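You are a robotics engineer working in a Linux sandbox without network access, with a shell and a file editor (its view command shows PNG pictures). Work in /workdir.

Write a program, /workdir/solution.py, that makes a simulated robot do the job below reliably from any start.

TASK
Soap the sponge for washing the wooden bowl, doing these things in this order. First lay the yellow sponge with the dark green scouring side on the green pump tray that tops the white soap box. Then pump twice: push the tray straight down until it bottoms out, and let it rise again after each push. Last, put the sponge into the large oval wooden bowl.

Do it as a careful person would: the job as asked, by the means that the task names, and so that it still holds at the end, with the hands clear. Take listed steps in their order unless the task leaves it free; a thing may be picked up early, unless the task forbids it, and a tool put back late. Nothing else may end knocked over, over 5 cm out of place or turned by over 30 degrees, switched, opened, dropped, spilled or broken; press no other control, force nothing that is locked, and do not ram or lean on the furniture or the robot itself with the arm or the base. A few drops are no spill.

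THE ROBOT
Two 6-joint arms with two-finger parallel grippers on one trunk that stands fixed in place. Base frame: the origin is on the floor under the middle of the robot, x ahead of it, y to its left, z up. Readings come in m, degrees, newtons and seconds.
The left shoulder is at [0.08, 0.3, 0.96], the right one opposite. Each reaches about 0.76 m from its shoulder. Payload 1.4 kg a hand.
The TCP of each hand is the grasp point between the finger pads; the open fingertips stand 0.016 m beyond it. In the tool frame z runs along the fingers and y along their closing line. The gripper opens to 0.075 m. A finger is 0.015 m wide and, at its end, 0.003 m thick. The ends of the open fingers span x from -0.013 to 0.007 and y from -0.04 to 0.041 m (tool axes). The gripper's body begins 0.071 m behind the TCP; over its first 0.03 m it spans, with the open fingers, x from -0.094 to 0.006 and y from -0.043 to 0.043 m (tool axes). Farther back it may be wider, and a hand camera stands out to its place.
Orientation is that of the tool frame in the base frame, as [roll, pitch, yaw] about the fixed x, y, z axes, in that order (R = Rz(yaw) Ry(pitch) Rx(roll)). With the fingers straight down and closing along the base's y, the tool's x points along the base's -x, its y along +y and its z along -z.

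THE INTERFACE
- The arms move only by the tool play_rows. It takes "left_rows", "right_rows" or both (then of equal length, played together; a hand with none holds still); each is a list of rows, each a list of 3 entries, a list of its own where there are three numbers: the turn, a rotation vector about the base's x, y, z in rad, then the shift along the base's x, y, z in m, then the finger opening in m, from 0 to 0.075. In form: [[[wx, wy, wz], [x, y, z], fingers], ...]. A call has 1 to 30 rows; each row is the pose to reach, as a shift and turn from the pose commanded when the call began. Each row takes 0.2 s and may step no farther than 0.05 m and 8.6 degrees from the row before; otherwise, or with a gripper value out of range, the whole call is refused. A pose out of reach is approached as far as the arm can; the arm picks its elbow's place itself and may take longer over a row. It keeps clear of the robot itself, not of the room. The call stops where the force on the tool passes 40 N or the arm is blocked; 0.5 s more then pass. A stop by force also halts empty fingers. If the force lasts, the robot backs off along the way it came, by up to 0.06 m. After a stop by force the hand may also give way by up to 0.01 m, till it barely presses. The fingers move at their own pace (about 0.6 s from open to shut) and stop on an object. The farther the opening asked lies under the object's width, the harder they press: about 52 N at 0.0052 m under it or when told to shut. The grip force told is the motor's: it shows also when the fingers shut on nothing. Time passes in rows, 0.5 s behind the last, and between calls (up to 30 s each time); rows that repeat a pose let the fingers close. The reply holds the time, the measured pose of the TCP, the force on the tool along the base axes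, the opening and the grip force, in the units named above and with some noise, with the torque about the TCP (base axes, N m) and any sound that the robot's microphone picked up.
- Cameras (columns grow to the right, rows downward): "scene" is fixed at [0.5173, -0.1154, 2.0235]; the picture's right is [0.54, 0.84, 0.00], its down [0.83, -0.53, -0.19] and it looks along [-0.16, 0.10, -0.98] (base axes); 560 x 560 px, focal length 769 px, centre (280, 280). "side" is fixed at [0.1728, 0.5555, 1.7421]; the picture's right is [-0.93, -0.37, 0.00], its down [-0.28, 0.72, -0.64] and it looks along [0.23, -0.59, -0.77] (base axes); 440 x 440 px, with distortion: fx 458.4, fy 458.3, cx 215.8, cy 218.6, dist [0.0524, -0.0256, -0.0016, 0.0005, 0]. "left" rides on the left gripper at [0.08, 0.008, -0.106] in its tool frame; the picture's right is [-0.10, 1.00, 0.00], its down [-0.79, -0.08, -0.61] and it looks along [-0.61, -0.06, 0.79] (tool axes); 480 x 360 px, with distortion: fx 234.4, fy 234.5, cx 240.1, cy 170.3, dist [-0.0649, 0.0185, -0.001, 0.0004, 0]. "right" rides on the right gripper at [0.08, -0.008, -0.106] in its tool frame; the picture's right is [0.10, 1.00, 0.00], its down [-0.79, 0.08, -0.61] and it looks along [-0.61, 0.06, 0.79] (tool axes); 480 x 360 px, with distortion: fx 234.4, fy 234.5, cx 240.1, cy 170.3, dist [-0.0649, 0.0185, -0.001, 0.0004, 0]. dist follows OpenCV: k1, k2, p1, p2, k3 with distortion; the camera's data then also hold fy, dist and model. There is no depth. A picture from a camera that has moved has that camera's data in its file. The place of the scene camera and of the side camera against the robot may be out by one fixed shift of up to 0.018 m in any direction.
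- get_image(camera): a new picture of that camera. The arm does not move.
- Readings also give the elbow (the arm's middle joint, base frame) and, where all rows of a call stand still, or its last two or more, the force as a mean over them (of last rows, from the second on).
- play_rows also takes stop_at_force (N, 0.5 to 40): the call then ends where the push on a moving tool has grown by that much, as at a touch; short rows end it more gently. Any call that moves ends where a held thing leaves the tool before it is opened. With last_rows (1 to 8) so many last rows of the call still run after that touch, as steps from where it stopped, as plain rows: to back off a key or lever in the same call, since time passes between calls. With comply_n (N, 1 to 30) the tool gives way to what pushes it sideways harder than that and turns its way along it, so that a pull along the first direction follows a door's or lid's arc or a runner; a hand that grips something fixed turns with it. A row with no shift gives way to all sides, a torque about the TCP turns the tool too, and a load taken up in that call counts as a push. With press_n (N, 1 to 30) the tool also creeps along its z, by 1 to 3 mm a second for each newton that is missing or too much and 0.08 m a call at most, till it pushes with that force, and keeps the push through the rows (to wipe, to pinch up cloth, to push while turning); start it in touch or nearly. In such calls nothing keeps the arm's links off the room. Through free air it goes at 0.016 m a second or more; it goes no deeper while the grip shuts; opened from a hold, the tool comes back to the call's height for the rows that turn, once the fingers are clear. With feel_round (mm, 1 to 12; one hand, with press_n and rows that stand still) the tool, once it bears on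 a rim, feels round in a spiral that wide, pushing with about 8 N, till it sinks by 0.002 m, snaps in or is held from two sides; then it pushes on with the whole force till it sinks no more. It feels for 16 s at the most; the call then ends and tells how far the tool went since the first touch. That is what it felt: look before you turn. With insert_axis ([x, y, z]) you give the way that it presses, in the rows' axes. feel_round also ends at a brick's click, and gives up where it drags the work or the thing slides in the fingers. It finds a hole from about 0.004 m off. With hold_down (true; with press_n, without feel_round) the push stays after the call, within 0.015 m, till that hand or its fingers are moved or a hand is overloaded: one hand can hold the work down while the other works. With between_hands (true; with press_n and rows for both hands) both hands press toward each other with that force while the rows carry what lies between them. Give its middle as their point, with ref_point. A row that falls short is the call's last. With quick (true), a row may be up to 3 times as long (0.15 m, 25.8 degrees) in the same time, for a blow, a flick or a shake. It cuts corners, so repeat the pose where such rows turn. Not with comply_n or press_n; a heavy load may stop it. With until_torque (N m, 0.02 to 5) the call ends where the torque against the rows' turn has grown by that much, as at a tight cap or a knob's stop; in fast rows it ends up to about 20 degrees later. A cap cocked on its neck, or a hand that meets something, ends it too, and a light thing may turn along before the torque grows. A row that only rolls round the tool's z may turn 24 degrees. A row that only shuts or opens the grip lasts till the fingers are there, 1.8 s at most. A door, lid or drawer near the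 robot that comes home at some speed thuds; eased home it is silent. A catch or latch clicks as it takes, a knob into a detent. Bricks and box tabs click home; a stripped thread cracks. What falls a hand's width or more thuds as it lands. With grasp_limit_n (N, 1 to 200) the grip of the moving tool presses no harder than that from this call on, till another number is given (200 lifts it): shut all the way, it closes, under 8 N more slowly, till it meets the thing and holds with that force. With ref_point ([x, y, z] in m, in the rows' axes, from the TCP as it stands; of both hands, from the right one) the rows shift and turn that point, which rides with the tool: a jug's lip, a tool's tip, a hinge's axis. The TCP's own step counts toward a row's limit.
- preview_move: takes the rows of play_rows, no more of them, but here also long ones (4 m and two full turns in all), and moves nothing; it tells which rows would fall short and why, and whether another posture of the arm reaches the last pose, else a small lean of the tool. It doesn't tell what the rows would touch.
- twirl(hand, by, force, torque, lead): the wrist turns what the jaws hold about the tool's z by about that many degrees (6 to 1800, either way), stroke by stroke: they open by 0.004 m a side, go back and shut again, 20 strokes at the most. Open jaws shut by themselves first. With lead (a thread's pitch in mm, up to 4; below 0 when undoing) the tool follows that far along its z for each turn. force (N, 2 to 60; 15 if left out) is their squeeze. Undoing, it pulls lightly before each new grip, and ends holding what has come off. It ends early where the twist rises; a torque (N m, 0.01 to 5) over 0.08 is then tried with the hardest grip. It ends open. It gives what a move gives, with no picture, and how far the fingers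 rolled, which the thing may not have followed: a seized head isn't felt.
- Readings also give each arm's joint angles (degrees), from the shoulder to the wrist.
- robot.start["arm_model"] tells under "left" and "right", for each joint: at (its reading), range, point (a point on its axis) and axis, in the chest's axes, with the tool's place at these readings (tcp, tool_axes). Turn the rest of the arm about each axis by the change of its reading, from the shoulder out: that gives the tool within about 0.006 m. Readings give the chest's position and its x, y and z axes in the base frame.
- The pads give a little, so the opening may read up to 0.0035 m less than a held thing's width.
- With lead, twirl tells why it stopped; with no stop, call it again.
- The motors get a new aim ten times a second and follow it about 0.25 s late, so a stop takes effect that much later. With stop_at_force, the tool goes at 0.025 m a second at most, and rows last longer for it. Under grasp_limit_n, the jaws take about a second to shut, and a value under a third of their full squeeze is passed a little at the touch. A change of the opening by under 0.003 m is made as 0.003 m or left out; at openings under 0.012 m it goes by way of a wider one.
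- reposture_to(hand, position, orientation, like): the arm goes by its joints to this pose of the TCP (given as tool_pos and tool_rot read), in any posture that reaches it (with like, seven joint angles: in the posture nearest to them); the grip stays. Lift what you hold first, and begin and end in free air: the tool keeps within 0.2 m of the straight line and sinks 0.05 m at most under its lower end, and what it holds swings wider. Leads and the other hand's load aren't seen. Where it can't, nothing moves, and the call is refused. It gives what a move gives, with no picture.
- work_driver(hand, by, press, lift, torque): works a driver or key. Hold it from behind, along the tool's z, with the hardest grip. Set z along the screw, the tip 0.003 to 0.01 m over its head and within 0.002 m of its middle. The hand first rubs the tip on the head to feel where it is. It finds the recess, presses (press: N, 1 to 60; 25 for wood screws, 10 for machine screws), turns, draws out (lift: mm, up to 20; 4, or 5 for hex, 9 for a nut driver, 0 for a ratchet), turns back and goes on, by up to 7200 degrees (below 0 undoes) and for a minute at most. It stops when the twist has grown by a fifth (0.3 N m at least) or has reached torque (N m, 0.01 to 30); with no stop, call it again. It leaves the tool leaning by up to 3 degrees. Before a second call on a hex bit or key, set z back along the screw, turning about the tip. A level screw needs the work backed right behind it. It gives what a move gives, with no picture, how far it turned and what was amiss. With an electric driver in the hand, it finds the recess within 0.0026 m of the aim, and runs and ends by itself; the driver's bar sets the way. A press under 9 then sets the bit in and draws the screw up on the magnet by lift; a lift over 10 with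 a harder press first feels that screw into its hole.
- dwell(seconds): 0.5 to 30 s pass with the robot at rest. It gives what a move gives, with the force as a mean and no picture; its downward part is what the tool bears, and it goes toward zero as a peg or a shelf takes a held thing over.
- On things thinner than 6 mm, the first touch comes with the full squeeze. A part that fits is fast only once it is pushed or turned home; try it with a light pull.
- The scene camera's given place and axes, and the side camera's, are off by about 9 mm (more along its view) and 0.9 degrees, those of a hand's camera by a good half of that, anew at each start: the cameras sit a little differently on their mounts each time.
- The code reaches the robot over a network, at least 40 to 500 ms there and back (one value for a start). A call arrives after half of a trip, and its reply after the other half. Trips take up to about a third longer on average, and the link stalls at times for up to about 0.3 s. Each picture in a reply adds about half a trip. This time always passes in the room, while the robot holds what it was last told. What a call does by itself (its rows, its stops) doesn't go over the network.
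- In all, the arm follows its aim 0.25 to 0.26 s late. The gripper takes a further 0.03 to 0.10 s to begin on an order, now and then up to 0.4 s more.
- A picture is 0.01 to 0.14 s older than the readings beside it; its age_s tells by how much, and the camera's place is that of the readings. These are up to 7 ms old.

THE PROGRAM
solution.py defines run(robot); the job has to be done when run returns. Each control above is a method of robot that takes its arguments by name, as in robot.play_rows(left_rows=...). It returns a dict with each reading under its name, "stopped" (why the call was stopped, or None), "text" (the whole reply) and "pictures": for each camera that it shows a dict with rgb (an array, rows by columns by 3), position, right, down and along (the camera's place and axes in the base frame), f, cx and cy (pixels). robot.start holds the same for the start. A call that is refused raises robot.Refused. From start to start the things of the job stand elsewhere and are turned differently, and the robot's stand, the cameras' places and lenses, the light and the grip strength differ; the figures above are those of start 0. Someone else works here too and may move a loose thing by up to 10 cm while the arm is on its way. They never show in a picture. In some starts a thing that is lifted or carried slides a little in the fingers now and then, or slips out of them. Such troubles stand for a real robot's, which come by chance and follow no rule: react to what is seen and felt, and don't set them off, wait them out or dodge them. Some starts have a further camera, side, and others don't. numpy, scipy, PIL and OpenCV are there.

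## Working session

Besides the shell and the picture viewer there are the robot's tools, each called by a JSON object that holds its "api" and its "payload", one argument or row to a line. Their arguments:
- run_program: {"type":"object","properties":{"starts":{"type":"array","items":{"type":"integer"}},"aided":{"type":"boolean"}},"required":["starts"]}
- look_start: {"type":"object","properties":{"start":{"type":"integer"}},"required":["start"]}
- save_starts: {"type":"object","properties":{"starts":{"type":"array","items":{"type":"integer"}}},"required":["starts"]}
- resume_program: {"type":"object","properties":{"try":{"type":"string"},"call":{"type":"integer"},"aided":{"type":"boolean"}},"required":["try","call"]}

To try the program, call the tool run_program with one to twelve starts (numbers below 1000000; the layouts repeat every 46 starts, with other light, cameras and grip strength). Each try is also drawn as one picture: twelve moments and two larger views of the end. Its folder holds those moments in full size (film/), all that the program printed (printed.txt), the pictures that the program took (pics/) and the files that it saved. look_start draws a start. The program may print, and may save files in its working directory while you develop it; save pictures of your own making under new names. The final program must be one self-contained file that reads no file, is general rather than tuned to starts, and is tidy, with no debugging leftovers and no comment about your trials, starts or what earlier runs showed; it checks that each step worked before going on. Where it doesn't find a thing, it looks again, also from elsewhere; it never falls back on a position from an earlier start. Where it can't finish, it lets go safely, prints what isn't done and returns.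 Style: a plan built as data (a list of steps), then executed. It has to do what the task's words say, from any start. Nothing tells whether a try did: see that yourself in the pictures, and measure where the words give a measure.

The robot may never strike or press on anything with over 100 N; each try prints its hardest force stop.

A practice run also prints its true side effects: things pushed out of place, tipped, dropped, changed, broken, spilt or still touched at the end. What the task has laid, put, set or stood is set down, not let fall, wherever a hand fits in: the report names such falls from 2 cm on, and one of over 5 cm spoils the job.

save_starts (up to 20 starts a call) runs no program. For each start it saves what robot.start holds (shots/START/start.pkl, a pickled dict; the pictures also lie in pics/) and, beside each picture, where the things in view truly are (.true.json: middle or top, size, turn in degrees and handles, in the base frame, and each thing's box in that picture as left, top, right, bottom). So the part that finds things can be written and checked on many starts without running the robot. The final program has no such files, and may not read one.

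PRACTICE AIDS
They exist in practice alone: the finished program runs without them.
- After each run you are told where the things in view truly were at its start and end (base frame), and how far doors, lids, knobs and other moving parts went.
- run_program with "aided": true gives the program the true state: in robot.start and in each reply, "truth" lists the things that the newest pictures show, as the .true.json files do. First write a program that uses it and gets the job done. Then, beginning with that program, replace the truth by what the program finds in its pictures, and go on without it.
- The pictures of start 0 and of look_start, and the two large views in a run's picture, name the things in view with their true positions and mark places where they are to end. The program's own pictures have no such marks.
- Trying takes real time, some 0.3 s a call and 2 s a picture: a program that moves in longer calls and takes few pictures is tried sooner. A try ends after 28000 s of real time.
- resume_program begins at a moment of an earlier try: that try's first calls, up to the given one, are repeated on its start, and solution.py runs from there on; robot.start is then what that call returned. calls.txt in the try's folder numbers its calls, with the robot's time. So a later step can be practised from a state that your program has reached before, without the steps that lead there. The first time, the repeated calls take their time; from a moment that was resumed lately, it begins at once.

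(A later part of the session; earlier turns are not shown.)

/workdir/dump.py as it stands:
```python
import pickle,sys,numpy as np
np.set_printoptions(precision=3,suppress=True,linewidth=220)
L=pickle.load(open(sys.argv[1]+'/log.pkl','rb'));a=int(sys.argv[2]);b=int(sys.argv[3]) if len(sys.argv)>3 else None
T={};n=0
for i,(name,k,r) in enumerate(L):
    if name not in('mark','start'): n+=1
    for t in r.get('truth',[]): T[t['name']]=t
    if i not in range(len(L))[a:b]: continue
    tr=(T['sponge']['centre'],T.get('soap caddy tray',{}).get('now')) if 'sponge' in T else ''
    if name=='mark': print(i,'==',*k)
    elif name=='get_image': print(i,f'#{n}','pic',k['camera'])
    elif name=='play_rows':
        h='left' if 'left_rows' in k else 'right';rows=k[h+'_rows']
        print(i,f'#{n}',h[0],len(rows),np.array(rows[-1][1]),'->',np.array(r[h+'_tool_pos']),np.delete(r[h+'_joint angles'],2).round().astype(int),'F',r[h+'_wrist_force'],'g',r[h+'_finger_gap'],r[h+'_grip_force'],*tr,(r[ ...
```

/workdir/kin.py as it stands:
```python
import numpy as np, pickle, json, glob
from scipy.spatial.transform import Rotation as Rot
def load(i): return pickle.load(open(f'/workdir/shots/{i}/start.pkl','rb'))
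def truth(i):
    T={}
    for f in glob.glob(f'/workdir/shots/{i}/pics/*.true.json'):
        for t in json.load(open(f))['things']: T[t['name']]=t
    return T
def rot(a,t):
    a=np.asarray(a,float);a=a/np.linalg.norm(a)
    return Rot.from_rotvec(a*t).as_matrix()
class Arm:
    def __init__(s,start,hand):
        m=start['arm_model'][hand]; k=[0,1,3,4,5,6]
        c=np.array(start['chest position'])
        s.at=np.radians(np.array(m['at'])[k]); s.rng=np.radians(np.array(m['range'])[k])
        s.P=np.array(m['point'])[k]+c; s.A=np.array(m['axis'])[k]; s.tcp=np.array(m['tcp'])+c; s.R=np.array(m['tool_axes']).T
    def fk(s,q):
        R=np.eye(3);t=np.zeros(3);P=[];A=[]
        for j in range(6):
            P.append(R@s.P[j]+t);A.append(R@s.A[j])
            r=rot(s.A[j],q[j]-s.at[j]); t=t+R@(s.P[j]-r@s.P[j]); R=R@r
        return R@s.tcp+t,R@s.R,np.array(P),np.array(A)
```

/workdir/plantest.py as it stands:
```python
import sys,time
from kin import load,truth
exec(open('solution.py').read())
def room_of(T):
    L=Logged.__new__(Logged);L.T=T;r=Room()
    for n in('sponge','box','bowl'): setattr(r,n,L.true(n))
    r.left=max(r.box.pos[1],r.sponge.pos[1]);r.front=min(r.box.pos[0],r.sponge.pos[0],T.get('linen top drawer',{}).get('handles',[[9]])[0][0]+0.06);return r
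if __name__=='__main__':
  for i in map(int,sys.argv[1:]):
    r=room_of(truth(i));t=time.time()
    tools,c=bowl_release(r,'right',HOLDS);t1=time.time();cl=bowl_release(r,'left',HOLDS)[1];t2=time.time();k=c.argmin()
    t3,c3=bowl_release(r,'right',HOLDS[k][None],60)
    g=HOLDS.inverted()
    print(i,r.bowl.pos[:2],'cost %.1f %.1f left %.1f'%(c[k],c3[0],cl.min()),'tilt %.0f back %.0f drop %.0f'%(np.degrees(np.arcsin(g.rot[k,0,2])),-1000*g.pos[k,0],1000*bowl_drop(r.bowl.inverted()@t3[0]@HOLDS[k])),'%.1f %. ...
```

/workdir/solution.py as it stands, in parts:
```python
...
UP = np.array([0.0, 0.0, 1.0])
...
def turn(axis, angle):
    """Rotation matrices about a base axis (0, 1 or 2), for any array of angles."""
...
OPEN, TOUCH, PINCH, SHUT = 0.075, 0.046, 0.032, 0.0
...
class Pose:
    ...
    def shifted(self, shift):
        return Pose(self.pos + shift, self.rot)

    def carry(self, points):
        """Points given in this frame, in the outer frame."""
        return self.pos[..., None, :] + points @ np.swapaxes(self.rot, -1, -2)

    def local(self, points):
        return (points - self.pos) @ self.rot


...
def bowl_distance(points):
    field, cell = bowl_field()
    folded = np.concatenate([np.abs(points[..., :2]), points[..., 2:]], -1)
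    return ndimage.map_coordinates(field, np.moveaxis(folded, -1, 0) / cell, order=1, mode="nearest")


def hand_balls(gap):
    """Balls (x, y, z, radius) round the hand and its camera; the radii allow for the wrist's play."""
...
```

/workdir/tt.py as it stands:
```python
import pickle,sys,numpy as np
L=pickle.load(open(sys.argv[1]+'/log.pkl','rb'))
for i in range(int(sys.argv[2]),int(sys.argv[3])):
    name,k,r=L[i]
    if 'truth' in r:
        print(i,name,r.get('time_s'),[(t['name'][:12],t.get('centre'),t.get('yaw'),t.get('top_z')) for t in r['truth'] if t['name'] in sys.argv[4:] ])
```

```bash
cd /workdir; cat k_job.py; cat devlog.py
```

```text
# ---------------------------------------------------------------- the job
PARKED = np.radians([0, -38, 110, 85, 0, 0])
LOOKOUTS = [([0.24, 0.21, 1.18], -25, 37), ([0.32, 0.15, 1.22], -20, 15), ([0.36, 0.27, 1.24], -5, 35)]
RELAY_COST = 7.0
# The sponge gives more than the tray travels: a push has bottomed out at this depth, or sooner by so much a newton.
BOTTOM_DEPTH, DEPTH_PER_NEWTON = 0.035, 0.0012


class Job:
    def __init__(self, robot):
        link, self.room = Link(robot), Room()
        self.arms = {hand: Arm(link, self.room, hand) for hand in HANDS}
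        self.eyes = Eyes(link, self.arms, self.room)
        self.oriented = self.in_bowl = False
        self.strokes = 0

    @property
    def carrier(self):
        return next((arm for arm in self.arms.values() if arm.held is not None), None)

    def park(self, arm):
        if np.abs(arm.joints - PARKED).max() > 0.15:
            arm.go(PARKED)

    def travel(self, arm, tool, gap=None):
        self.park(self.arms[HANDS[arm.hand == "left"]])
        arm.go(self.room.joints_for(arm.hand, tool)[0], gap)

    def look_from(self, arm, near, points, reach, steep=0.6):
        self.travel(arm, vantage(self.room, arm.hand, near, arm.held, self.eyes.mount[arm.hand], points, reach, steep))

    def rise(self, arm):
        tool = arm.tool
        if tool.pos[2] < WORKTOP + 0.09 and (self.room.bowl is None or bowl_reach(self.room.bowl.local(tool.pos)) > 1):
            arm.line(tool.shifted(UP * max(WORKTOP + 0.06 - tool.pos[2], 0.04)), 0.02)

    # -- handling the sponge
    def aim(self, arm, grasp):
        """Lead the open fingertips to either side of the sponge; tells whether it lies where the grasp was chosen for."""
        room, expected, drift = self.room, self.room.sponge, np.zeros(3)
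        self.travel(arm, over(expected, grasp, HOVER), OPEN)
        for look in range(6):
            self.eyes.close_up("sponge", arm.hand)
            if np.linalg.norm(room.sponge.pos - expected.pos) > 0.035 or angle_between(room.sponge.rot, expected.rot) > 0.3:
                return False
            poised, across = over(room.sponge.shifted(drift), grasp, 0.036), room.sponge.rot[:, 1]
            if not (arm.reaches(poised) and arm.reaches(room.sponge @ grasp)):
                return False
            off = np.abs((arm.tool.pos - poised.pos) @ room.sponge.rot)
            print("  off", (off * 1000).round(), np.degrees(angle_between(arm.tool.rot, poised.rot)).round()) #DBG
            if np.all(off < [0.01, 0.003 + 0.0005 * look, 0.01]) and angle_between(arm.tool.rot, poised.rot) < 0.06 + 0.015 * look:
                arm.move(over(room.sponge.shifted(drift), grasp, 0.02), 0.004)
                shift = self.eyes.glance("sponge", arm.hand)
                if shift is not None:
                    drift = across * (across @ shift)
                    poised = over(room.sponge.shifted(drift), grasp, 0.036)
                    print("  lateral %.1f" % (1000 * across @ (arm.tool.pos - poised.pos))) #DBG
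                    if abs(across @ (arm.tool.pos - poised.pos)) < 0.003 + 0.0003 * look:
                        break
            arm.move(poised)
        room.sponge = room.sponge.shifted(drift)
        return True

    def pick(self, arm, grasp):
        """The sponge bulges when it is pinched, so it is lifted off before the full squeeze."""
        if not self.aim(arm, grasp):
            return False
        arm.move(self.room.sponge @ grasp, 0.003)
        arm.link.robot.before(arm, self.room.sponge @ grasp) #DBG
        arm.grip(TOUCH)
        held = arm.tool.inverted() @ self.room.sponge
        arm.link.robot.before(arm, self.room.sponge @ grasp) #DBG
        arm.line(arm.tool.shifted(0.014 * UP))
        arm.grip(PINCH)
        if arm.holding() and arm["grip_force"] < 6:
            arm.link.robot.before(arm, self.room.sponge @ grasp) #DBG
            arm.grip(PINCH - 0.008)
        arm.held = Pose(held.pos * [1, 0, 1], held.rot)
        arm.link.robot.hold("gripped", arm) #DBG
        arm.check(None)
        lifted = arm.tool.shifted(0.03 * UP)
        if arm.line(lifted) and arm.holding():
            arm.line(lifted)
        arm.check(None)
        arm.link.robot.hold("lifted", arm) #DBG
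        return True

    def lower(self, arm, pose):
        """The sponge stops just short of its seat, because the lightest push would work the pump."""
        grasp = arm.held.inverted()
        self.travel(arm, over(pose, grasp, 0.035))
        arm.sink((pose @ grasp).shifted(0.009 * UP), 0.005)

    def release(self, arm):
        arm.link.robot.hold("release", arm) #DBG
        arm.held = None
        arm.grip(OPEN)

    def draw_off(self, arm):
        """Centre the open fingers on the sponge, and take them away from it."""
        sponge, tool = self.room.sponge, arm.tool
        shift, across = self.eyes.glance("sponge", arm.hand), sponge.rot[:, 1]
        off = 0.0 if shift is None else across @ (sponge.pos + shift - tool.pos - 0.012 * tool.rot[:, 2])
        print("  off centre %.1f" % (1000 * off)) #DBG
        tool = tool.shifted(off * across)
        if abs(off) > 0.0015:
            arm.line(tool, 0.003)
        for height, step in ((0.035, 0.005), (HOVER, 0.01)):
            arm.line(tool.shifted(height * way_out(tool, sponge)), step)

    def leave(self, arm, seat):
        """A fingertip can catch the sponge's edge and lift it; the sponge then looks too near, and is put back."""
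        room, misread = self.room, self.room.misread[arm.hand]
        seat = seat.shifted(((arm.tool @ arm.held).pos - seat.pos) * [1, 1, 0])
        self.release(arm)
        tool = arm.tool
        for attempt in range(3):
            room.sponge, room.misread[arm.hand] = seat, misread
            if attempt:
                arm.move(tool, 0.003)
            self.draw_off(arm)
            self.eyes.close_up("sponge", arm.hand)
            if room.misread[arm.hand].pos[2] < misread.pos[2] + 0.014:
                break

    def set_down(self, arm, seats, seat_cost):
        choice = laying(self.room, arm, seats, seat_cost)
        if choice is None:
            raise Setback("there is no free place for the sponge")
        seat, pose = choice
        self.lower(arm, pose)
        self.leave(arm, seat)

    def put_aside(self, arm):
        seats = worktop_seats(self.room)
        self.set_down(arm, seats, 10 * np.linalg.norm(seats.pos - arm.tool.pos, axis=1))

    def fetch(self, goal):
        """Take the sponge with a grasp that suits the goal's costs, by way of a place on the worktop if need be."""
        room = self.room
        if all(np.isinf(goal[hand].min()) for hand in HANDS):
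            raise Setback("the sponge's next place lies out of reach")
        for _ in range(6):
            if afloat(room.sponge, room.box):
                raise Setback("the sponge or the soap box has been moved")
            start = {hand: access(room, hand, room.sponge) + GRASP_COST for hand in HANDS}
            direct = {hand: start[hand] + goal[hand] for hand in HANDS}
            seats = worktop_seats(room)
            there = {hand: access(room, hand, seats) for hand in HANDS}
            onward = np.min([np.min(there[hand] + GRASP_COST + goal[hand], 1) for hand in HANDS], 0)
            relay = {hand: start[hand] + aslant(there[hand]) + onward[:, None] + RELAY_COST for hand in HANDS}
            taker, helper = (min(HANDS, key=lambda hand: cost[hand].min(initial=np.inf)) for cost in (direct, relay))
            print("fetch", taker, direct[taker].min().round(1), np.degrees(np.arccos(-GRASPS.rot[direct[taker].argmin(), 2, 2])).round(), GRASPS.pos[direct[taker].argmin(), 0], "relay", helper, relay[helper].min(initial=np.inf).round(1)) #DBG
            if relay[helper].min(initial=np.inf) < direct[taker].min():
                if self.pick(self.arms[helper], GRASPS[relay[helper].min(0).argmin()]):
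                    self.set_down(self.arms[helper], seats, onward)
            elif np.isinf(direct[taker].min()):
                self.draw_nearer()
            elif self.pick(self.arms[taker], GRASPS[direct[taker].argmin()]):
                return self.arms[taker]
        raise Setback("no grasp on the sponge was found")

    def draw_nearer(self):
        """Hook the fingertips behind a sponge that no hand can take as it lies, and pull it over the worktop."""
        room = self.room
        cost, hand, hook, pull = min((sweep(room, hand, quarter) for hand in HANDS for quarter in range(4)), key=lambda option: option[0])
        print("sweep", cost, hand, pull, np.degrees(np.arccos(-(room.sponge @ hook).rot[2, 2]))) #DBG
        if np.isinf(cost):
            raise Setback("the sponge lies out of reach")
        arm, expected = self.arms[hand], room.sponge
        self.travel(arm, (expected @ hook).shifted(HOVER * UP + 0.5 * pull), SHUT)
        self.eyes.close_up("sponge", hand)
        if np.linalg.norm(room.sponge.pos - expected.pos) < 0.035:
            tool = room.sponge @ hook
            arm.move(tool.shifted(0.026 * UP), 0.004)
            arm.move(tool, 0.003)
            arm.link.robot.get_image(camera=hand) #DBG
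            arm.move(tool.shifted(pull), 0.01)
            arm.link.robot.get_image(camera=hand) #DBG
            room.sponge = room.sponge.shifted(0.9 * pull)
            arm.line(arm.tool.shifted(HOVER * UP))
            self.eyes.close_up("sponge", hand)

    def bowl_goal(self):
        return {hand: bowl_release(self.room, hand, HOLDS)[1][HOLD_OF] for hand in HANDS}

    # -- the steps
    def find_things(self):
        room, carrier = self.room, self.carrier
        missing = {"sponge", "box", "bowl"}
        for place, heading, tilt in LOOKOUTS:
            for arm in [carrier] if carrier else sorted(self.arms.values(), key=lambda a: -a.tool.pos[0]):
                side = SIDE[arm.hand]
                lookout = Pose(np.array(place) * [1, side, 1], tool_axes(np.radians(heading) * side, np.radians(tilt)))
                if carrier:
                    lookout.pos = np.array([max(place[0], room.front + 0.03), place[1] * side - 0.08, place[2] - 0.08])
                self.rise(arm)
                arm.go(room.joints_for(arm.hand, lookout)[0], None if carrier else OPEN)
            missing &= self.eyes.survey(with_sponge=carrier is None)
            if not missing:
                self.oriented = True
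                return
        raise Setback("not to be seen: the " + " and the ".join(sorted(missing)))

    def lay_on_tray(self):
        room = self.room
        seats, askew = tray_seats(room)
        goal = self.bowl_goal()
        onward = np.min([access(room, hand, seats) + GRASP_COST + goal[hand] for hand in HANDS], (0, 2))
        askew = askew + np.minimum(onward - min(onward.min(), 99), RELAY_COST)
        arm = self.carrier or self.fetch({hand: np.min(aslant(access(room, hand, seats)) + askew[:, None], 0) for hand in HANDS})

        def best_seat():
            choice = laying(room, arm, tray_seats(room)[0], askew)
            if choice is None:
                self.put_aside(arm)
                raise Setback("the tray cannot be reached with this grasp")
            return choice

        for look in range(3):
            self.look_from(arm, best_seat()[1] @ arm.held.inverted(), room.box.carry(TRAY_FACE), 0.1)
            arm.link.robot.hold("vantage", arm) #DBG
            confirmed = self.eyes.close_up("box", arm.hand) < 0.015 and look > 0
            seat, pose = best_seat()
            self.lower(arm, pose)
            if confirmed or self.eyes.glance("box", arm.hand) is not None:
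                return self.leave(arm, seat)
            arm.check(arm.line(arm.tool.shifted(0.04 * UP)))

    def pump(self):
        room = self.room
        if self.carrier or not room.sponge_on_tray():
            return self.lay_on_tray()
        self.strokes *= self.eyes.soaped
        expected = room.sponge
        _, hand, tool = min((press(room, hand, self.arms[hand].tool) for hand in HANDS), key=lambda option: option[0])
        arm = self.arms[hand]
        aside = 0.04 * UP + 0.015 * level_unit((tool @ self.eyes.mount[hand]).pos - tool.pos)
        self.travel(arm, tool.shifted(aside), SHUT)
        self.eyes.close_up("sponge", hand)
        if not room.sponge_on_tray():
            raise Setback("the sponge or the soap box has been moved")
        tool = tool.shifted(room.sponge.pos - expected.pos)
        arm.move(tool.shifted(0.012 * UP), 0.003)
        arm.play(arm.reading[None], rest=2)
        idle = arm["wrist_force"][2]
        stopped = arm.line(tool.shifted(-0.032 * UP), 0.008, rest=3)
        for _ in range(10):
            depth, force = tool.pos[2] - arm.tool.pos[2], arm["wrist_force"][2] - idle
            print("  push %s tilt %.0f: %.1f mm %.1f N" % (hand, np.degrees(np.arccos(-tool.rot[2, 2])), depth * 1000, force), arm.link.robot.tray()) #DBG
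            if stopped or depth + DEPTH_PER_NEWTON * force > BOTTOM_DEPTH:
                break
            stopped = arm.line(Pose(tool.pos * [1, 1, 0] + (arm.tool.pos[2] - 0.012) * UP, tool.rot), 0.006, rest=3)
        self.strokes += depth > 0.012
        arm.line(arm.tool.shifted(0.04 * UP))
        arm.move(tool.shifted(aside), 0.008)
        if self.eyes.close_up("sponge", hand) > 0.03:
            self.strokes -= depth > 0.012

    def near_rim(self, arm):
        """The point of the bowl's rim that faces an arm, and the level direction from the arm to the bowl."""
        bowl = self.room.bowl
        out = level_unit(bowl.pos - arm_base(arm.hand))
        return bowl.pos - out / bowl_reach(out @ bowl.rot) + BOWL[2] * UP, out

    def leave_in_bowl(self, arm, away):
        """Let go, draw back, and feel with the fingers whether the sponge has come along; if so, put it back."""
        tool, held = arm.tool, arm.held
        self.room.sponge = tool @ held
        for attempt in range(1, 4):
            self.release(arm)
            arm.line(tool.shifted(0.01 * UP))
            arm.line(tool.shifted(away))
            arm.grip(PINCH)
            print("  left", away, arm["finger_gap"], arm["grip_force"]) #DBG
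            if not arm.holding():
                return
            arm.held = held
            arm.set_on(tool.shifted(0.15 * attempt * away))
        raise Setback("the sponge does not come off the fingers")

    def put_in_bowl(self):
        room = self.room
        if not self.carrier and bowl_reach(room.bowl.local(room.sponge.pos)) < 0.9:
            self.in_bowl = True
            return
        arm = self.carrier or self.fetch(self.bowl_goal())
        for look in range(3):
            rim, out = self.near_rim(arm)
            facing = Pose(rim - 0.12 * out, tool_axes(heading_of(out), np.radians(30)))
            self.look_from(arm, facing, room.bowl.carry(SHAPES["bowl"][::5]), 0.1)
            arm.link.robot.hold("vantage", arm) #DBG
            confirmed = self.eyes.close_up("bowl", arm.hand, *self.eyes.fixed) < 0.025 and look > 0
            tools, cost = bowl_release(room, arm.hand, arm.held[None], breed=60)
            print("bowl", cost.round(1), "drop %.0f" % (1000 * bowl_settling(room.bowl.inverted() @ tools[0] @ arm.held)[0]), np.degrees(room.joints_for(arm.hand, tools[0])[0]).round(), (tools[0] @ arm.held).pos, (tools[0] @ arm.held).rot[2]) #DBG
            if np.isinf(cost[0]):
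                self.put_aside(arm)
                raise Setback("the bowl cannot be reached with this grasp")
            way_back, tool, away = arm.joints, tools[0], bowl_exit(room, arm.hand, tools[0])
            self.travel(arm, tool.shifted(0.4 * away))
            arm.set_on(tool.shifted(-0.005 * hangs(tool @ arm.held) * UP))
            if confirmed or self.eyes.bowl_has_stayed():
                break
        else:
            raise Setback("the bowl does not stay where it is")
        self.leave_in_bowl(arm, away)
        arm.go(way_back)
        sideways = Pose(rim + 0.05 * UP, tool_axes(heading_of(out), 1.0, 0.0, np.pi / 2 * SIDE[arm.hand]))
        self.look_from(arm, sideways, room.sponge.carry(SHAPES["sponge"][::20]), 0.08, steep=0.95)
        self.in_bowl = self.eyes.sees_sponge_in_bowl(arm.hand)
        if not self.in_bowl:
            raise Setback("the sponge is not to be seen in the bowl")

    def clear_hands(self):
        for arm in sorted(self.arms.values(), key=lambda a: -a.tool.pos[0]):
            self.rise(arm)
            self.park(arm)

    def hands_clear(self):
        return all(np.abs(arm.joints - PARKED).max() <= 0.15 for arm in self.arms.values())

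    # -- running the plan
    def carry_out(self, name, act, done):
        for _ in range(8):
            try:
                if not self.oriented:
                    self.find_things()
                if not done(self):
                    act(self)
            except Setback as setback:
                print(f"{name}: {setback}")
                self.oriented = False
            if self.oriented and done(self):
                return True
        return False

    def give_up(self):
        """Set the sponge down if it is in a hand, and take the hands away."""
        for action in (lambda: self.carrier and self.put_aside(self.carrier), self.clear_hands):
            try:
                action()
            except Setback as setback:
                print(setback)


PLAN = [
    ("find the sponge, the soap box and the bowl", Job.find_things, lambda job: job.oriented),
    ("lay the sponge on the tray", Job.lay_on_tray, lambda job: not job.carrier and job.room.sponge_on_tray()),
    ("pump the first time", Job.pump, lambda job: job.strokes >= 1 and job.eyes.soaped),
    ("pump the second time", Job.pump, lambda job: job.strokes >= 2),
    ("put the sponge into the bowl", Job.put_in_bowl, lambda job: job.in_bowl),
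    ("take the hands clear", Job.clear_hands, Job.hands_clear),
]


def run(robot):
    job = Job(robot)
    for number, step in enumerate(PLAN):
        robot.mark(step[0]) #DBG
        if not job.carry_out(*step):
            job.give_up()
            print("Not done: " + "; ".join(name for name, _, _ in PLAN[number:]))
            return
    print("Done: the sponge is soaped and lies in the bowl.")


import pickle, traceback
np.set_printoptions(precision=3, suppress=True, linewidth=200)
_print=print;TRACE=[]
def print(*a):
    line=' '.join(map(str,a));TRACE.append(line)
    if __name__=='__main__' or (': ' in line and not line.startswith(' ')): _print(line)
class Logged:
    def __init__(s,robot):
        s._r=robot;s.start=robot.start;s.Refused=robot.Refused;s.log=[('start',{},robot.start)];s.T={};s.note(robot.start);s.n=0
    def note(s,rep):
        for t in rep.get('truth',[]): s.T[t['name']]=t
    def __getattr__(s,name):
        f=getattr(s._r,name)
        def call(**k):
            rep=f(**k);s.log.append((name,k,rep));s.note(rep);s.n+=1;return rep
        return call
    def mark(s,*a): s.log.append(('mark',a,{}));print('==',len(s.log)-1,'#%d'%s.n,*a)
    def save(s):
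        pickle.dump(s.log,open('log.pkl','wb'));open('trace.txt','w').write('\n'.join(TRACE)+'\n')
        tr=[t['now'] for _,_,r in s.log for t in r.get('truth',[]) if t['name']=='soap caddy tray'];peaks=[];m=0
        for v in tr+[0]:
            if v>0.0015: m=max(m,v)
            elif m: peaks.append(round(m*1000,1));m=0
        if tr: _print('tray peaks',peaks)
    def before(s,arm,goal):
        t=s.true('sponge')
        print('  %d before g%.1f off %s'%(len(s.log),arm['grip_force'],((arm.tool.pos-goal.pos)@t.rot*1000).round(1) if t else ''),t and t.pos)
    def tray(s): return s.T.get('soap caddy tray',{}).get('now')
    def true(s,name):
        T=s.T
        if name=='sponge':
            if 'sponge' not in T: return None
            c=np.array(T['sponge']['corners']);e=c[1]-c[0];f=c[2]-c[1];e=e if np.linalg.norm(e[:2])>np.linalg.norm(f[:2]) else f
            return Pose(np.array(T['sponge']['centre']),turn(2,np.arctan2(e[1],e[0])))
        t=T.get('washing-up soap caddy' if name=='box' else 'wooden dough bowl')
        return t and Pose(np.array(t['centre'][:2]+[t['foot_top_z'][0]]),turn(2,np.radians(t['yaw'])))
    def saw(s,eyes,groups,views,found=()):
        o='  %d saw'%(len(s.log)-1);rec={}
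        for n,g in groups.items():
            p=getattr(eyes.room,n);t=s.true(n)
            o+=' %s %s'%(n,'/'.join('%.2f'%x.merit for x in g))
            o+=' d%s %.0f°'%(((p.pos-t.pos)*1000).round().astype(int),(np.degrees(p.yaw-t.yaw)+90)%180-90) if t else ' %s %.0f°'%(p.pos,np.degrees(p.yaw))
            rec[n]=[(next(c for c,v in views.items() if v is x.view),x.merit,x.view.project(x.view.rim((x.skew@x.pose).carry(SHAPES[x.shape]))[0])) for x in g]
        hs=[h for h in HANDS if h in views]
        if len(hs)==1 and groups:
            m=eyes.room.misread[hs[0]];w=np.degrees(Rotation.from_matrix(m.rot).as_rotvec())
            o+=' mis z%.0f %s'%(m.pos[2]*1000,w.round().astype(int));rec['mis']=(hs[0],m.pos,w,eyes.arms[hs[0]].joints,{n:(getattr(eyes.room,n).pos,s.true(n) and s.true(n).pos) for n in groups})
        if not groups: o+=' NONE '+' '.join('%.2f'%x.merit for x in found[:5])
        print(o+(' S' if eyes.soaped else ''));s.log.append(('saw',rec,{}))
    def glanced(s,eyes,hand,thing,view,shift,fit):
        p=(view.tool@eyes.arms[hand].tool.inverted()@getattr(eyes.room,thing)).shifted(shift)
        print('  %d glance %s %.2f %s'%(len(s.log)-1,thing,fit,(shift@getattr(eyes.room,thing).rot*1000).round().astype(int)))
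        s.log.append(('saw',{thing:[(hand,fit,view.project(view.rim(p.carry(SHAPES[SHOWN_BY[thing][-1]]))[0]))]},{}))
    def hold(s,what,arm):
        t=s.true('sponge');o='  %d %s %s g%.1f %.0fmm'%(len(s.log),what,arm.hand[0],arm['grip_force'],1000*arm['finger_gap'])
        if t: o+=' true-believed %s top %.0f at %s'%(((t.pos-(arm.tool@arm.held).pos)*1000).round().astype(int),1000*(s.T['sponge']['top_z']-t.pos[2]),t.pos)
        print(o);s.get_image(camera=arm.hand)
_run=run
def run(robot):
    robot=Logged(robot)
    try: _run(robot)
    finally:
        robot.save()
```

```bash
cd /workdir; export OMP_NUM_THREADS=1; cat bowlrep.py; ls runs | sed 's/_start.*//' | sort | uniq -c | tr '\n' ' '; python bowlrep.py '02[3-7]_*' | cut -c1-170
```

```text
import glob,pickle,sys,re,numpy as np
np.set_printoptions(precision=0,suppress=True)
for d in sorted(sum([glob.glob(f'runs/{p}') for p in sys.argv[1:]],[])):
    try: L=pickle.load(open(d+'/log.pkl','rb'));tr=open(d+'/trace.txt').read().split('\n')
    except Exception: continue
    def th(i,n):
        while True:
            t=[t for t in L[i][2].get('truth',[]) if t['name']==n]
            if t: return t[0]
            i-=1
    ks=[k for k,l in enumerate(tr) if l.startswith('bowl [')]
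    if not ks or 'truth' not in L[0][2]: continue
    k=ks[-1];rel=[l for l in tr[k:] if ' release ' in l]
    if not rel: continue
    i=int(rel[0].split()[0]);v=int([l for l in tr[:k] if ' vantage ' in l][-1].split()[0]);e=len(L)-1
    B='wooden dough bowl';b0,b1,b2=th(v,B),th(i,B),th(e,B);s1,s2=th(i,'sponge'),th(e,'sponge')
    mv=lambda a,b:'%2.0fmm %3.0f°'%(1000*np.linalg.norm(np.subtract(a['centre'],b['centre'])),(b['yaw']-a['yaw']+180)%360-180)
    m=re.match(r'bowl \[(.*?)\] drop (\S+) (\[.*?\]) .* (\[.*?\])$',tr[k])
    print(d[5:],rel[0].split()[2],'cost',m[1],'pred',m[2],'drop %.0f'%(1000*(s1['centre'][2]-s2['centre'][2])),'endz %.0f top %.0f'%(1000*s2['centre'][2]-910,1000*s2['top_z']-910),'| bowl in',mv(b0,b1),'out',mv(b1,b2),m[3],m[4])
      1 004       1 005       2 006       4 007       3 008       2 009       2 010       4 011       1 012      10 013      10 014      10 015      10 016       6 017      12 018       1 019       1 020       1 021      12 022       1 023       1 024       1 025       1 026      12 027 027_start57 r cost 10. pred 19 drop 1 endz 59 top 107 | bowl in  0mm   0° out  0mm   0° [15. 49. 45. 32. 16. 15.] [ 0.997 -0.015  0.076]
027_start60 r cost 4.2 pred 7 drop -1 endz 52 top 92 | bowl in  0mm   0° out 15mm  15° [13. 51. 42. 49.  5.  7.] [-0.169 -0.018  0.985]
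027_start64 r cost 11.8 pred 21 drop 34 endz 28 top 44 | bowl in  0mm   0° out  0mm   0° [13. 54. 38. 35. -6. -6.] [-0.989  0.058  0.133]
027_start67 r cost 8.4 pred 17 drop 0 endz 59 top 107 | bowl in  0mm   0° out  0mm   0° [-0. 55. 39. 25.  2.  3.] [-0.981 -0.018 -0.195]
027_start68 r cost 18.7 pred 31 drop 2 endz 59 top 107 | bowl in  2mm  -1° out  0mm   0° [ 0. 64. 29. 12. -0. -2.] [-0.977  0.032 -0.212]
027_start69 r cost 5.4 pred 9 drop -1 endz 43 top 73 | bowl in  0mm   0° out  2mm  -1° [ 4. 58. 34. 41.  0. -8.] [-0.157 -0.117  0.981]
027_start70 r cost 0.3 pred 6 drop 2 endz 33 top 55 | bowl in  0mm   0° out  0mm   0° [ 7. 48. 47. 47. -1.  0.] [ 0.155 -0.024  0.988]
027_start71 r cost 0.5 pred 6 drop 7 endz 39 top 65 | bowl in  0mm   0° out  0mm   0° [12. 41. 56. 58. 14. 20.] [-0.53   0.016  0.848]
027_start72 r cost 9.8 pred 17 drop 2 endz 59 top 107 | bowl in  0mm   0° out  0mm   0° [ 5. 56. 39. 21.  0.  4.] [-0.998  0.003  0.065]
027_start73 r cost 16. pred 27 drop 6 endz 59 top 107 | bowl in  0mm   0° out  0mm   0° [ 9. 62. 30. 18.  4.  4.] [-0.999 -0.023 -0.022]
027_start74 r cost 0.8 pred 2 drop 4 endz 40 top 69 | bowl in  0mm   0° out  0mm   0° [  0.  42.  52.  52. -12. -24.] [-0.369 -0.017  0.929]
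027_start75 r cost 9.3 pred 18 drop 3 endz 59 top 107 | bowl in  0mm   0° out  0mm   0° [  9.  51.  48.  17. -12.  -3.] [-0.973 -0.025  0.229]
```

```bash
cd /workdir; export OMP_NUM_THREADS=1; tail -22 runs/027_start60/trace.txt | cut -c1-200; cat show.py; ls runs/027_start60 runs/027_start60/film; df -h . | tail -1
```

```text
  103 saw sponge 0.79 d[ -2 -17   0] -1° mis z13 [ 4 -3  0] S
== 105 #85 put the sponge into the bowl
fetch right 11.7 50.0 -0.0 relay right 19.5
  110 saw sponge 0.89 d[  0 -11  -2] -1° mis z3 [-2  2 -1] S
  off [29.  9. 16.] 2.0
  116 saw sponge 0.91 d[  0 -10  -2] -2° mis z3 [-2  1  0] S
  off [0. 0. 1.] 1.0
  120 glance sponge 0.74 [ 5  1 -5]
  lateral -2.3
  123 before g0.0 off [-0.2  1.2 -0.8] [0.482 0.089 0.973]
  124 before g5.6 off [-1.6  2.   0.2] [0.484 0.088 0.972]
  126 gripped r g12.2 24mm true-believed [ 2 11 -4] top 20 at [0.482 0.088 0.979]
  128 lifted r g7.5 33mm true-believed [ 2 11 -3] top 20 at [0.481 0.087 1.01 ]
  130 vantage r g7.3 33mm true-believed [3 9 2] top 24 at [ 0.481 -0.139  1.107]
  133 saw bowl 0.80/0.55/0.45 d[-3 -6  0] 0° mis z-1 [ 2  2 -2] S
bowl [4.2] drop 7 [13. 51. 42. 49.  5.  7.] [ 0.638 -0.164  0.963] [-0.169 -0.018  0.985]
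  143 saw bowl 0.62/0.43 d[ 7 12  1] -2° S
  145 release r g7.8 33mm true-believed [-2 -4 -6] top 29 at [ 0.637 -0.168  0.961]
  left [-0.03  -0.003  0.063] 0.0318 0.0
  in bowl right 82.7
== 154 #128 take the hands clear
Done: the sponge is soaped and lies in the bowl.
import pickle,sys,numpy as np,cv2
# show.py ncols run:idx,idx ...   (idx of a get_image; draws the fit that follows it)
n=int(sys.argv[1]);ims=[];H=300
for a in sys.argv[2:]:
    d,ix=a.split(':');L=pickle.load(open(f'runs/{d}/log.pkl','rb'))
    for i in map(int,ix.split(',')):
        while L[i][0]!='get_image': i+=1
        c=L[i][1]['camera'];im=np.array(L[i][2]['pictures'][c]['rgb'],np.uint8)[:,:,::-1].copy()
        j=i
        while j<len(L) and L[j][0]=='get_image': j+=1
        if j<len(L) and L[j][0]=='saw':
            for th,g in L[j][1].items():
                if th=='mis': continue
                for cam,m,p in g:
                    if cam==c: cv2.polylines(im,[p.round().astype(np.int32)],True,(255,0,255),1)
        im=cv2.resize(im,(int(im.shape[1]*H/im.shape[0]),H),interpolation=cv2.INTER_AREA);cv2.putText(im,f'{d} {i}',(3,H-6),0,0.5,(255,0,255),1);ims.append(im)
rows=[np.hstack(ims[k:k+n]) for k in range(0,len(ims),n)];W=max(r.shape[1] for r in rows)
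cv2.imwrite('view/a.png',np.vstack([np.pad(r,((0,0),(0,W-r.shape[1]),(0,0))) for r in rows]))
runs/027_start60:
calls.txt
film
film.png
log.pkl
pics
printed.txt
solution.py
trace.txt

runs/027_start60/film:
00_0s.png
01_16s.png
02_36s.png
03_57s.png
04_73s.png
05_96s.png
06_108s.png
07_127s.png
08_160s.png
09_181s.png
10_195s.png
11_225s.png
/dev/vda        252G  5.4G   76G   7% /
```

```bash
cd /workdir; export OMP_NUM_THREADS=1; python show.py 3 027_start60:130,145,150; python tt.py runs/027_start60 134 156 sponge "wooden dough bowl" | cut -c1-220; python dump.py runs/027_start60 134 152 | cut -c1-200
```

```text
135 play_rows 188.4 [('sponge', [0.628, -0.164, 0.997], None, 1.019), ('wooden dough', [0.72, -0.164, 0.962], -8.0, None)]
136 play_rows 189.8 [('sponge', [0.629, -0.165, 0.99], None, 1.012), ('wooden dough', [0.72, -0.164, 0.962], -8.0, None)]
137 play_rows 190.8 [('sponge', [0.628, -0.166, 0.982], None, 1.009), ('wooden dough', [0.72, -0.164, 0.962], -8.0, None)]
138 play_rows 192.4 [('sponge', [0.635, -0.168, 0.964], None, 0.995), ('wooden dough', [0.72, -0.164, 0.962], -8.0, None)]
139 play_rows 193.4 [('sponge', [0.637, -0.168, 0.961], None, 0.991), ('wooden dough', [0.72, -0.164, 0.962], -8.0, None)]
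140 play_rows 194.2 [('sponge', [0.637, -0.168, 0.958], None, 0.989), ('wooden dough', [0.72, -0.164, 0.962], -8.0, None)]
141 play_rows 195.0 [('sponge', [0.637, -0.168, 0.961], None, 0.99), ('wooden dough', [0.72, -0.164, 0.962], -8.0, None)]
142 get_image None [('sponge', [0.637, -0.168, 0.961], None, 0.99), ('wooden dough', [0.72, -0.164, 0.962], -8.0, None)]
143 get_image None [('sponge', [0.637, -0.168, 0.961], None, 0.99), ('wooden dough', [0.72, -0.164, 0.962], -8.0, None)]
145 get_image None [('sponge', [0.637, -0.168, 0.961], None, 0.99), ('wooden dough', [0.72, -0.164, 0.962], -8.0, None)]
146 play_rows 197.8 [('sponge', [0.631, -0.172, 0.957], None, 0.992), ('wooden dough', [0.71, -0.155, 0.962], 6.0, None)]
147 play_rows 198.8 [('sponge', [0.63, -0.172, 0.957], None, 0.992), ('wooden dough', [0.709, -0.155, 0.962], 6.0, None)]
148 play_rows 200.9 [('sponge', [0.625, -0.176, 0.962], None, 1.002), ('wooden dough', [0.708, -0.155, 0.962], 7.0, None)]
149 play_rows 202.9 [('sponge', [0.625, -0.176, 0.962], None, 1.002), ('wooden dough', [0.708, -0.155, 0.962], 7.0, None)]
150 play_rows 208.4 [('sponge', [0.625, -0.176, 0.962], None, 1.002), ('wooden dough', [0.708, -0.155, 0.962], 7.0, None)]
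151 play_rows 209.3 [('sponge', [0.625, -0.176, 0.962], None, 1.002), ('wooden dough', [0.708, -0.155, 0.962], 7.0, None)]
152 play_rows 216.1 [('sponge', [0.625, -0.176, 0.962], None, 1.002), ('wooden dough', [0.708, -0.155, 0.962], 7.0, None)]
153 get_image None [('sponge', [0.625, -0.176, 0.962], None, 1.002), ('wooden dough', [0.708, -0.155, 0.962], 7.0, None)]
155 play_rows 223.1 [('sponge', [0.625, -0.176, 0.962], None, 1.002), ('wooden dough', [0.708, -0.155, 0.962], 7.0, None)]
135 #130 r 29 [ 0.142 -0.024 -0.121] -> [ 0.624 -0.168  1.004] [14 46 42 50 94  8] F [-9.7, -1.2, -3.3] g 0.0329 7.3 [0.628, -0.164, 0.997] -0.0 
136 #131 r 4 [-0.003 -0.004 -0.015] -> [ 0.626 -0.169  0.996] [14 47 41 51 94  7] F [-4.4, 0.0, -0.8] g 0.0333 7.3 [0.629, -0.165, 0.99] -0.0 
137 #132 r 2 [-0.004 -0.003 -0.007] -> [ 0.625 -0.17   0.989] [14 48 42 51 95  7] F [-8.8, -1.6, -2.8] g 0.0333 7.5 [0.628, -0.166, 0.982] -0.0 
138 #133 r 5 [ 0.008 -0.    -0.024] -> [ 0.632 -0.172  0.97 ] [13 50 41 50 95  7] F [-2.0, 0.8, 0.5] g 0.0333 8.1 [0.635, -0.168, 0.964] -0.0 
139 #134 r 2 [ 0.001  0.001 -0.006] -> [ 0.634 -0.171  0.967] [13 50 41 49 95  7] F [-0.2, 1.1, 2.9] g 0.0333 8.5 [0.637, -0.168, 0.961] -0.0 
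140 #135 r 1 [-0.001  0.001 -0.003] -> [ 0.635 -0.171  0.963] [13 51 41 49 95  7] F [-9.2, -1.4, -0.3] g 0.0333 7.8 [0.637, -0.168, 0.958] -0.0 
141 #136 r 1 [0.    0.    0.009] -> [ 0.634 -0.17   0.968] [14 52 37 52 95  7] F [2.5, 0.6, 2.3] g 0.0333 7.8 [0.637, -0.168, 0.961] -0.0 
142 #137 pic scene
143 #138 pic side
145 #140 pic right
146 #141 r 5 [0. 0. 0.] -> [ 0.633 -0.171  0.966] [14 53 36 53 94  7] F [-3.5, -1.0, 0.1] g 0.0749 0.1 [0.631, -0.172, 0.957] -0.0 
147 #142 r 2 [0.001 0.    0.012] -> [ 0.632 -0.172  0.966] [14 54 34 55 95  7] F [7.8, 2.7, 2.4] g 0.0749 0.0 [0.63, -0.172, 0.957] -0.0 
148 #143 r 8 [-0.028 -0.001  0.065] -> [ 0.597 -0.178  1.015] [14 50 30 66 95  7] F [2.4, 0.3, -1.3] g 0.0749 0.0 [0.625, -0.176, 0.962] -0.0 
149 #144 r 5 [0. 0. 0.] -> [ 0.596 -0.179  1.018] [14 49 30 66 95  8] F [0.3, 0.5, -0.7] g 0.0318 0.0 [0.625, -0.176, 0.962] -0.0 
150 #145 r 23 [-0.116  0.031  0.093] -> [ 0.48  -0.147  1.12 ] [15  9 74 48 78  5] F [0.1, 0.2, 0.4] g 0.0318 0.1 [0.625, -0.176, 0.962] -0.0 
151 #146 r 2 [-0.001 -0.001 -0.009] -> [ 0.479 -0.147  1.115] [15  9 75 48 78  6] F [-0.2, -0.4, 0.0] g 0.0318 0.2 [0.625, -0.176, 0.962] -0.0 
```

View /workdir/view/a.png

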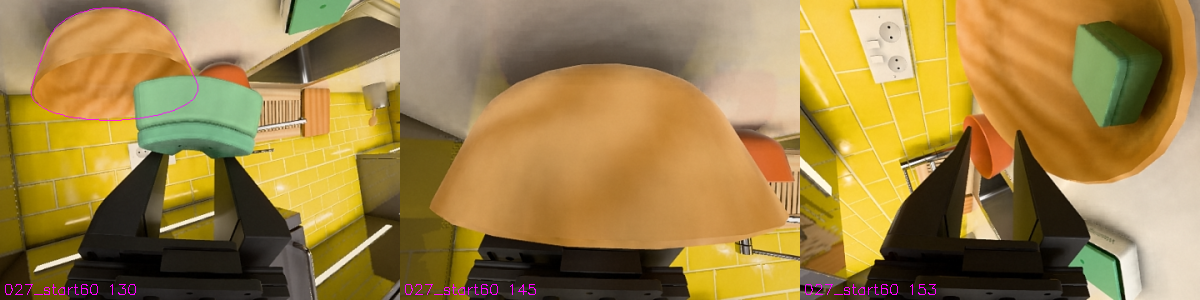

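```bash
cd /workdir; export OMP_NUM_THREADS=1; cat > rimgap.py <<'E'
import glob,pickle,sys,numpy as np
import solution as S
from solution import *
import builtins
pr=builtins.print
for d in sorted(sum([glob.glob(f'runs/{p}') for p in sys.argv[1:]],[])):
    try: L=pickle.load(open(d+'/log.pkl','rb'));tr=open(d+'/trace.txt').read().split('\n')
    except Exception: continue
    ks=[k for k,l in enumerate(tr) if l.startswith('bowl [')]
    if not ks or 'truth' not in L[0][2]: continue
    k=ks[-1];rel=[l for l in tr[k:] if ' release ' in l]
    i=int(rel[0].split()[0]);hand={'l':'left','r':'right'}[rel[0].split()[2]]
    def th(i,n):
        while True:
            t=[t for t in L[i][2].get('truth',[]) if t['name']==n]
            if t: return t[0]
            i-=1
    t=th(i,'wooden dough bowl');bowl=Pose(np.array(t['centre'][:2]+[0.91]),turn(2,np.radians(t['yaw'])))
    j=i
    while L[j][0]!='play_rows': j-=1
    r=L[j][2];read=Pose(np.array(r[hand+'_tool_pos']),Rotation.from_euler('xyz',r[hand+'_tool_rot'],degrees=True).as_matrix())
    mis=[e[1]['mis'] for e in L[:i] if e[0]=='saw' and 'mis' in e[1]][-1]
    v=[e for e in L[:i] if e[0]=='saw']
    b=hand_balls(OPEN)
    tool=read.shifted(-0.006*UP)
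    g=bowl_distance(bowl.local(tool.carry(b[:,:3])))-b[:,3]
    pr(d[5:],(g*1000).round().astype(int)[:16], (g[16:].min()*1000).round())
E
python rimgap.py '027_*'
```

```text
027_start57 [39 56 33 51 26 45 16 37  8 28 18 28 45 58 73 86] -0.0
027_start60 [ 10  19   9  21   5  21  -3  15 -10   9  -1  10  24  38  51  66] 11.0
027_start64 [37 50 30 47 23 43 13 35  5 26 14 22 41 52 71 83] 9.0
027_start67 [58 58 49 58 37 53 22 40  7 25  5 11 34 41 66 74] 9.0
027_start68 [61 69 49 56 34 41 17 23  5  7  9  6 36 34 64 65] 25.0
027_start69 [11 15 14 20 17 28 13 30  5 18 -2  1 26 28 58 60] -3.0
027_start70 [15 20 20 25 27 34 28 38 27 37 49 60 52 63 59 67] 18.0
027_start71 [22 20 27 24 34 29 32 24 27 18 22 16 51 44 84 76] 14.0
027_start72 [57 49 56 39 46 27 31 12 13 -1 -1  1 29 29 62 61] 18.0
027_start73 [57 51 45 40 31 25 14  8 -3 -4  0  4 27 29 58 60] 32.0
027_start74 [35 26 35 28 30 30 23 25 15 19 20 22 48 50 79 70] 16.0
027_start75 [54 61 44 57 31 47 15 32 -1 15  1  5 28 34 60 67] 17.0
```

```bash
cd /workdir; export OMP_NUM_THREADS=1; cat bowltab.py; sed -n 1,30p plan2.py
```

```text
import sys
ids=list(map(int,sys.argv[1:])) or range(46);sys.argv=sys.argv[:1]
exec(open('plantest.py').read().split("if __name__=='__main__':\n  for")[0])
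g=HOLDS.inverted();rows=[]
for i in ids:
    r=room_of(truth(i))
    tools,c=bowl_release(r,'right',HOLDS);k=(c+np.array([GRASP_COST[HOLD_OF==j].min() for j in range(len(c))])).argmin()
    t3,c3=bowl_release(r,'right',HOLDS[k][None],60);s=r.bowl.inverted()@t3[0]@HOLDS[k];d,ro=bowl_settling(s);e=bowl_exit(r,'right',t3[0])
    q=np.degrees(r.joints_for('right',t3[0])[0]).round().astype(int)
    rows.append((np.linalg.norm((r.bowl.pos-arm_base('right'))[:2]),'%2d y%3.0f c%4.1f t%3.0f b%3.0f drop %2.0f z %2.0f r %.2f ax %.2f tz %.2f yz %.2f roll %.2f up %.2f'%(i,np.degrees(r.bowl.yaw)%180,c3[0],np.degrees(np.arcsin(g.rot[k,0,2])),-1000*g.pos[k,0],1000*d,1000*s.pos[2]-27,bowl_reach(s.pos),s.rot[2,0],t3[0].rot[2,2],t3[0].rot[2,1],ro,e[2]/0.07)))
for d,l in sorted(rows): print('%.3f'%d,l)
import sys,time
from kin import load,truth
exec(open('plantest.py').read().split("if __name__")[0])
rng=np.random.default_rng(1)
class A: pass
def plan(r,goal):
    start = {hand: access(r, hand, r.sponge) + GRASP_COST for hand in HANDS}
    direct = min((start[hand] + goal[hand]).min() for hand in HANDS)
    seats = worktop_seats(r);there = {hand: access(r, hand, seats) for hand in HANDS}
    onward = np.min([np.min(there[hand] + GRASP_COST + goal[hand], 1) for hand in HANDS], 0)
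    relay = min((start[hand] + aslant(there[hand]) + onward[:, None] + RELAY_COST).min(initial=np.inf) for hand in HANDS)
    return round(direct,1),round(relay,1)
for i in map(int,sys.argv[1:]):
  for k in range(2):
    r=room_of(truth(i));r.box=r.box.shifted([0.008,0,0]);r.bowl=r.bowl.shifted([0.008,0,0])
    for h in HANDS: r.misread[h]=Pose(SAG*UP+rng.normal(0,0.007,3),spin_of(rng.normal(0,0.05,3)))
    seats,askew=tray_seats(r);goal={hand: bowl_release(r, hand, HOLDS)[1][HOLD_OF] for hand in HANDS}
    onward = np.min([access(r, hand, seats) + GRASP_COST + goal[hand] for hand in HANDS], (0, 2))
    askew = askew + np.minimum(onward - min(onward.min(), 99), RELAY_COST)
    g={hand: np.min(aslant(access(r, hand, seats)) + askew[:, None], 0) for hand in HANDS}
    a=plan(r,g);r.sponge=seats[np.argmin(askew+np.min([access(r,h,seats).min(1) for h in HANDS],0))]
    _print(i,'tray',*a,'press %.1f'%min(press(r,h,Pose(r.sponge.pos,tool_axes(0,0.5)))[0] for h in HANDS),'bowl',*plan(r,goal),flush=True)
```

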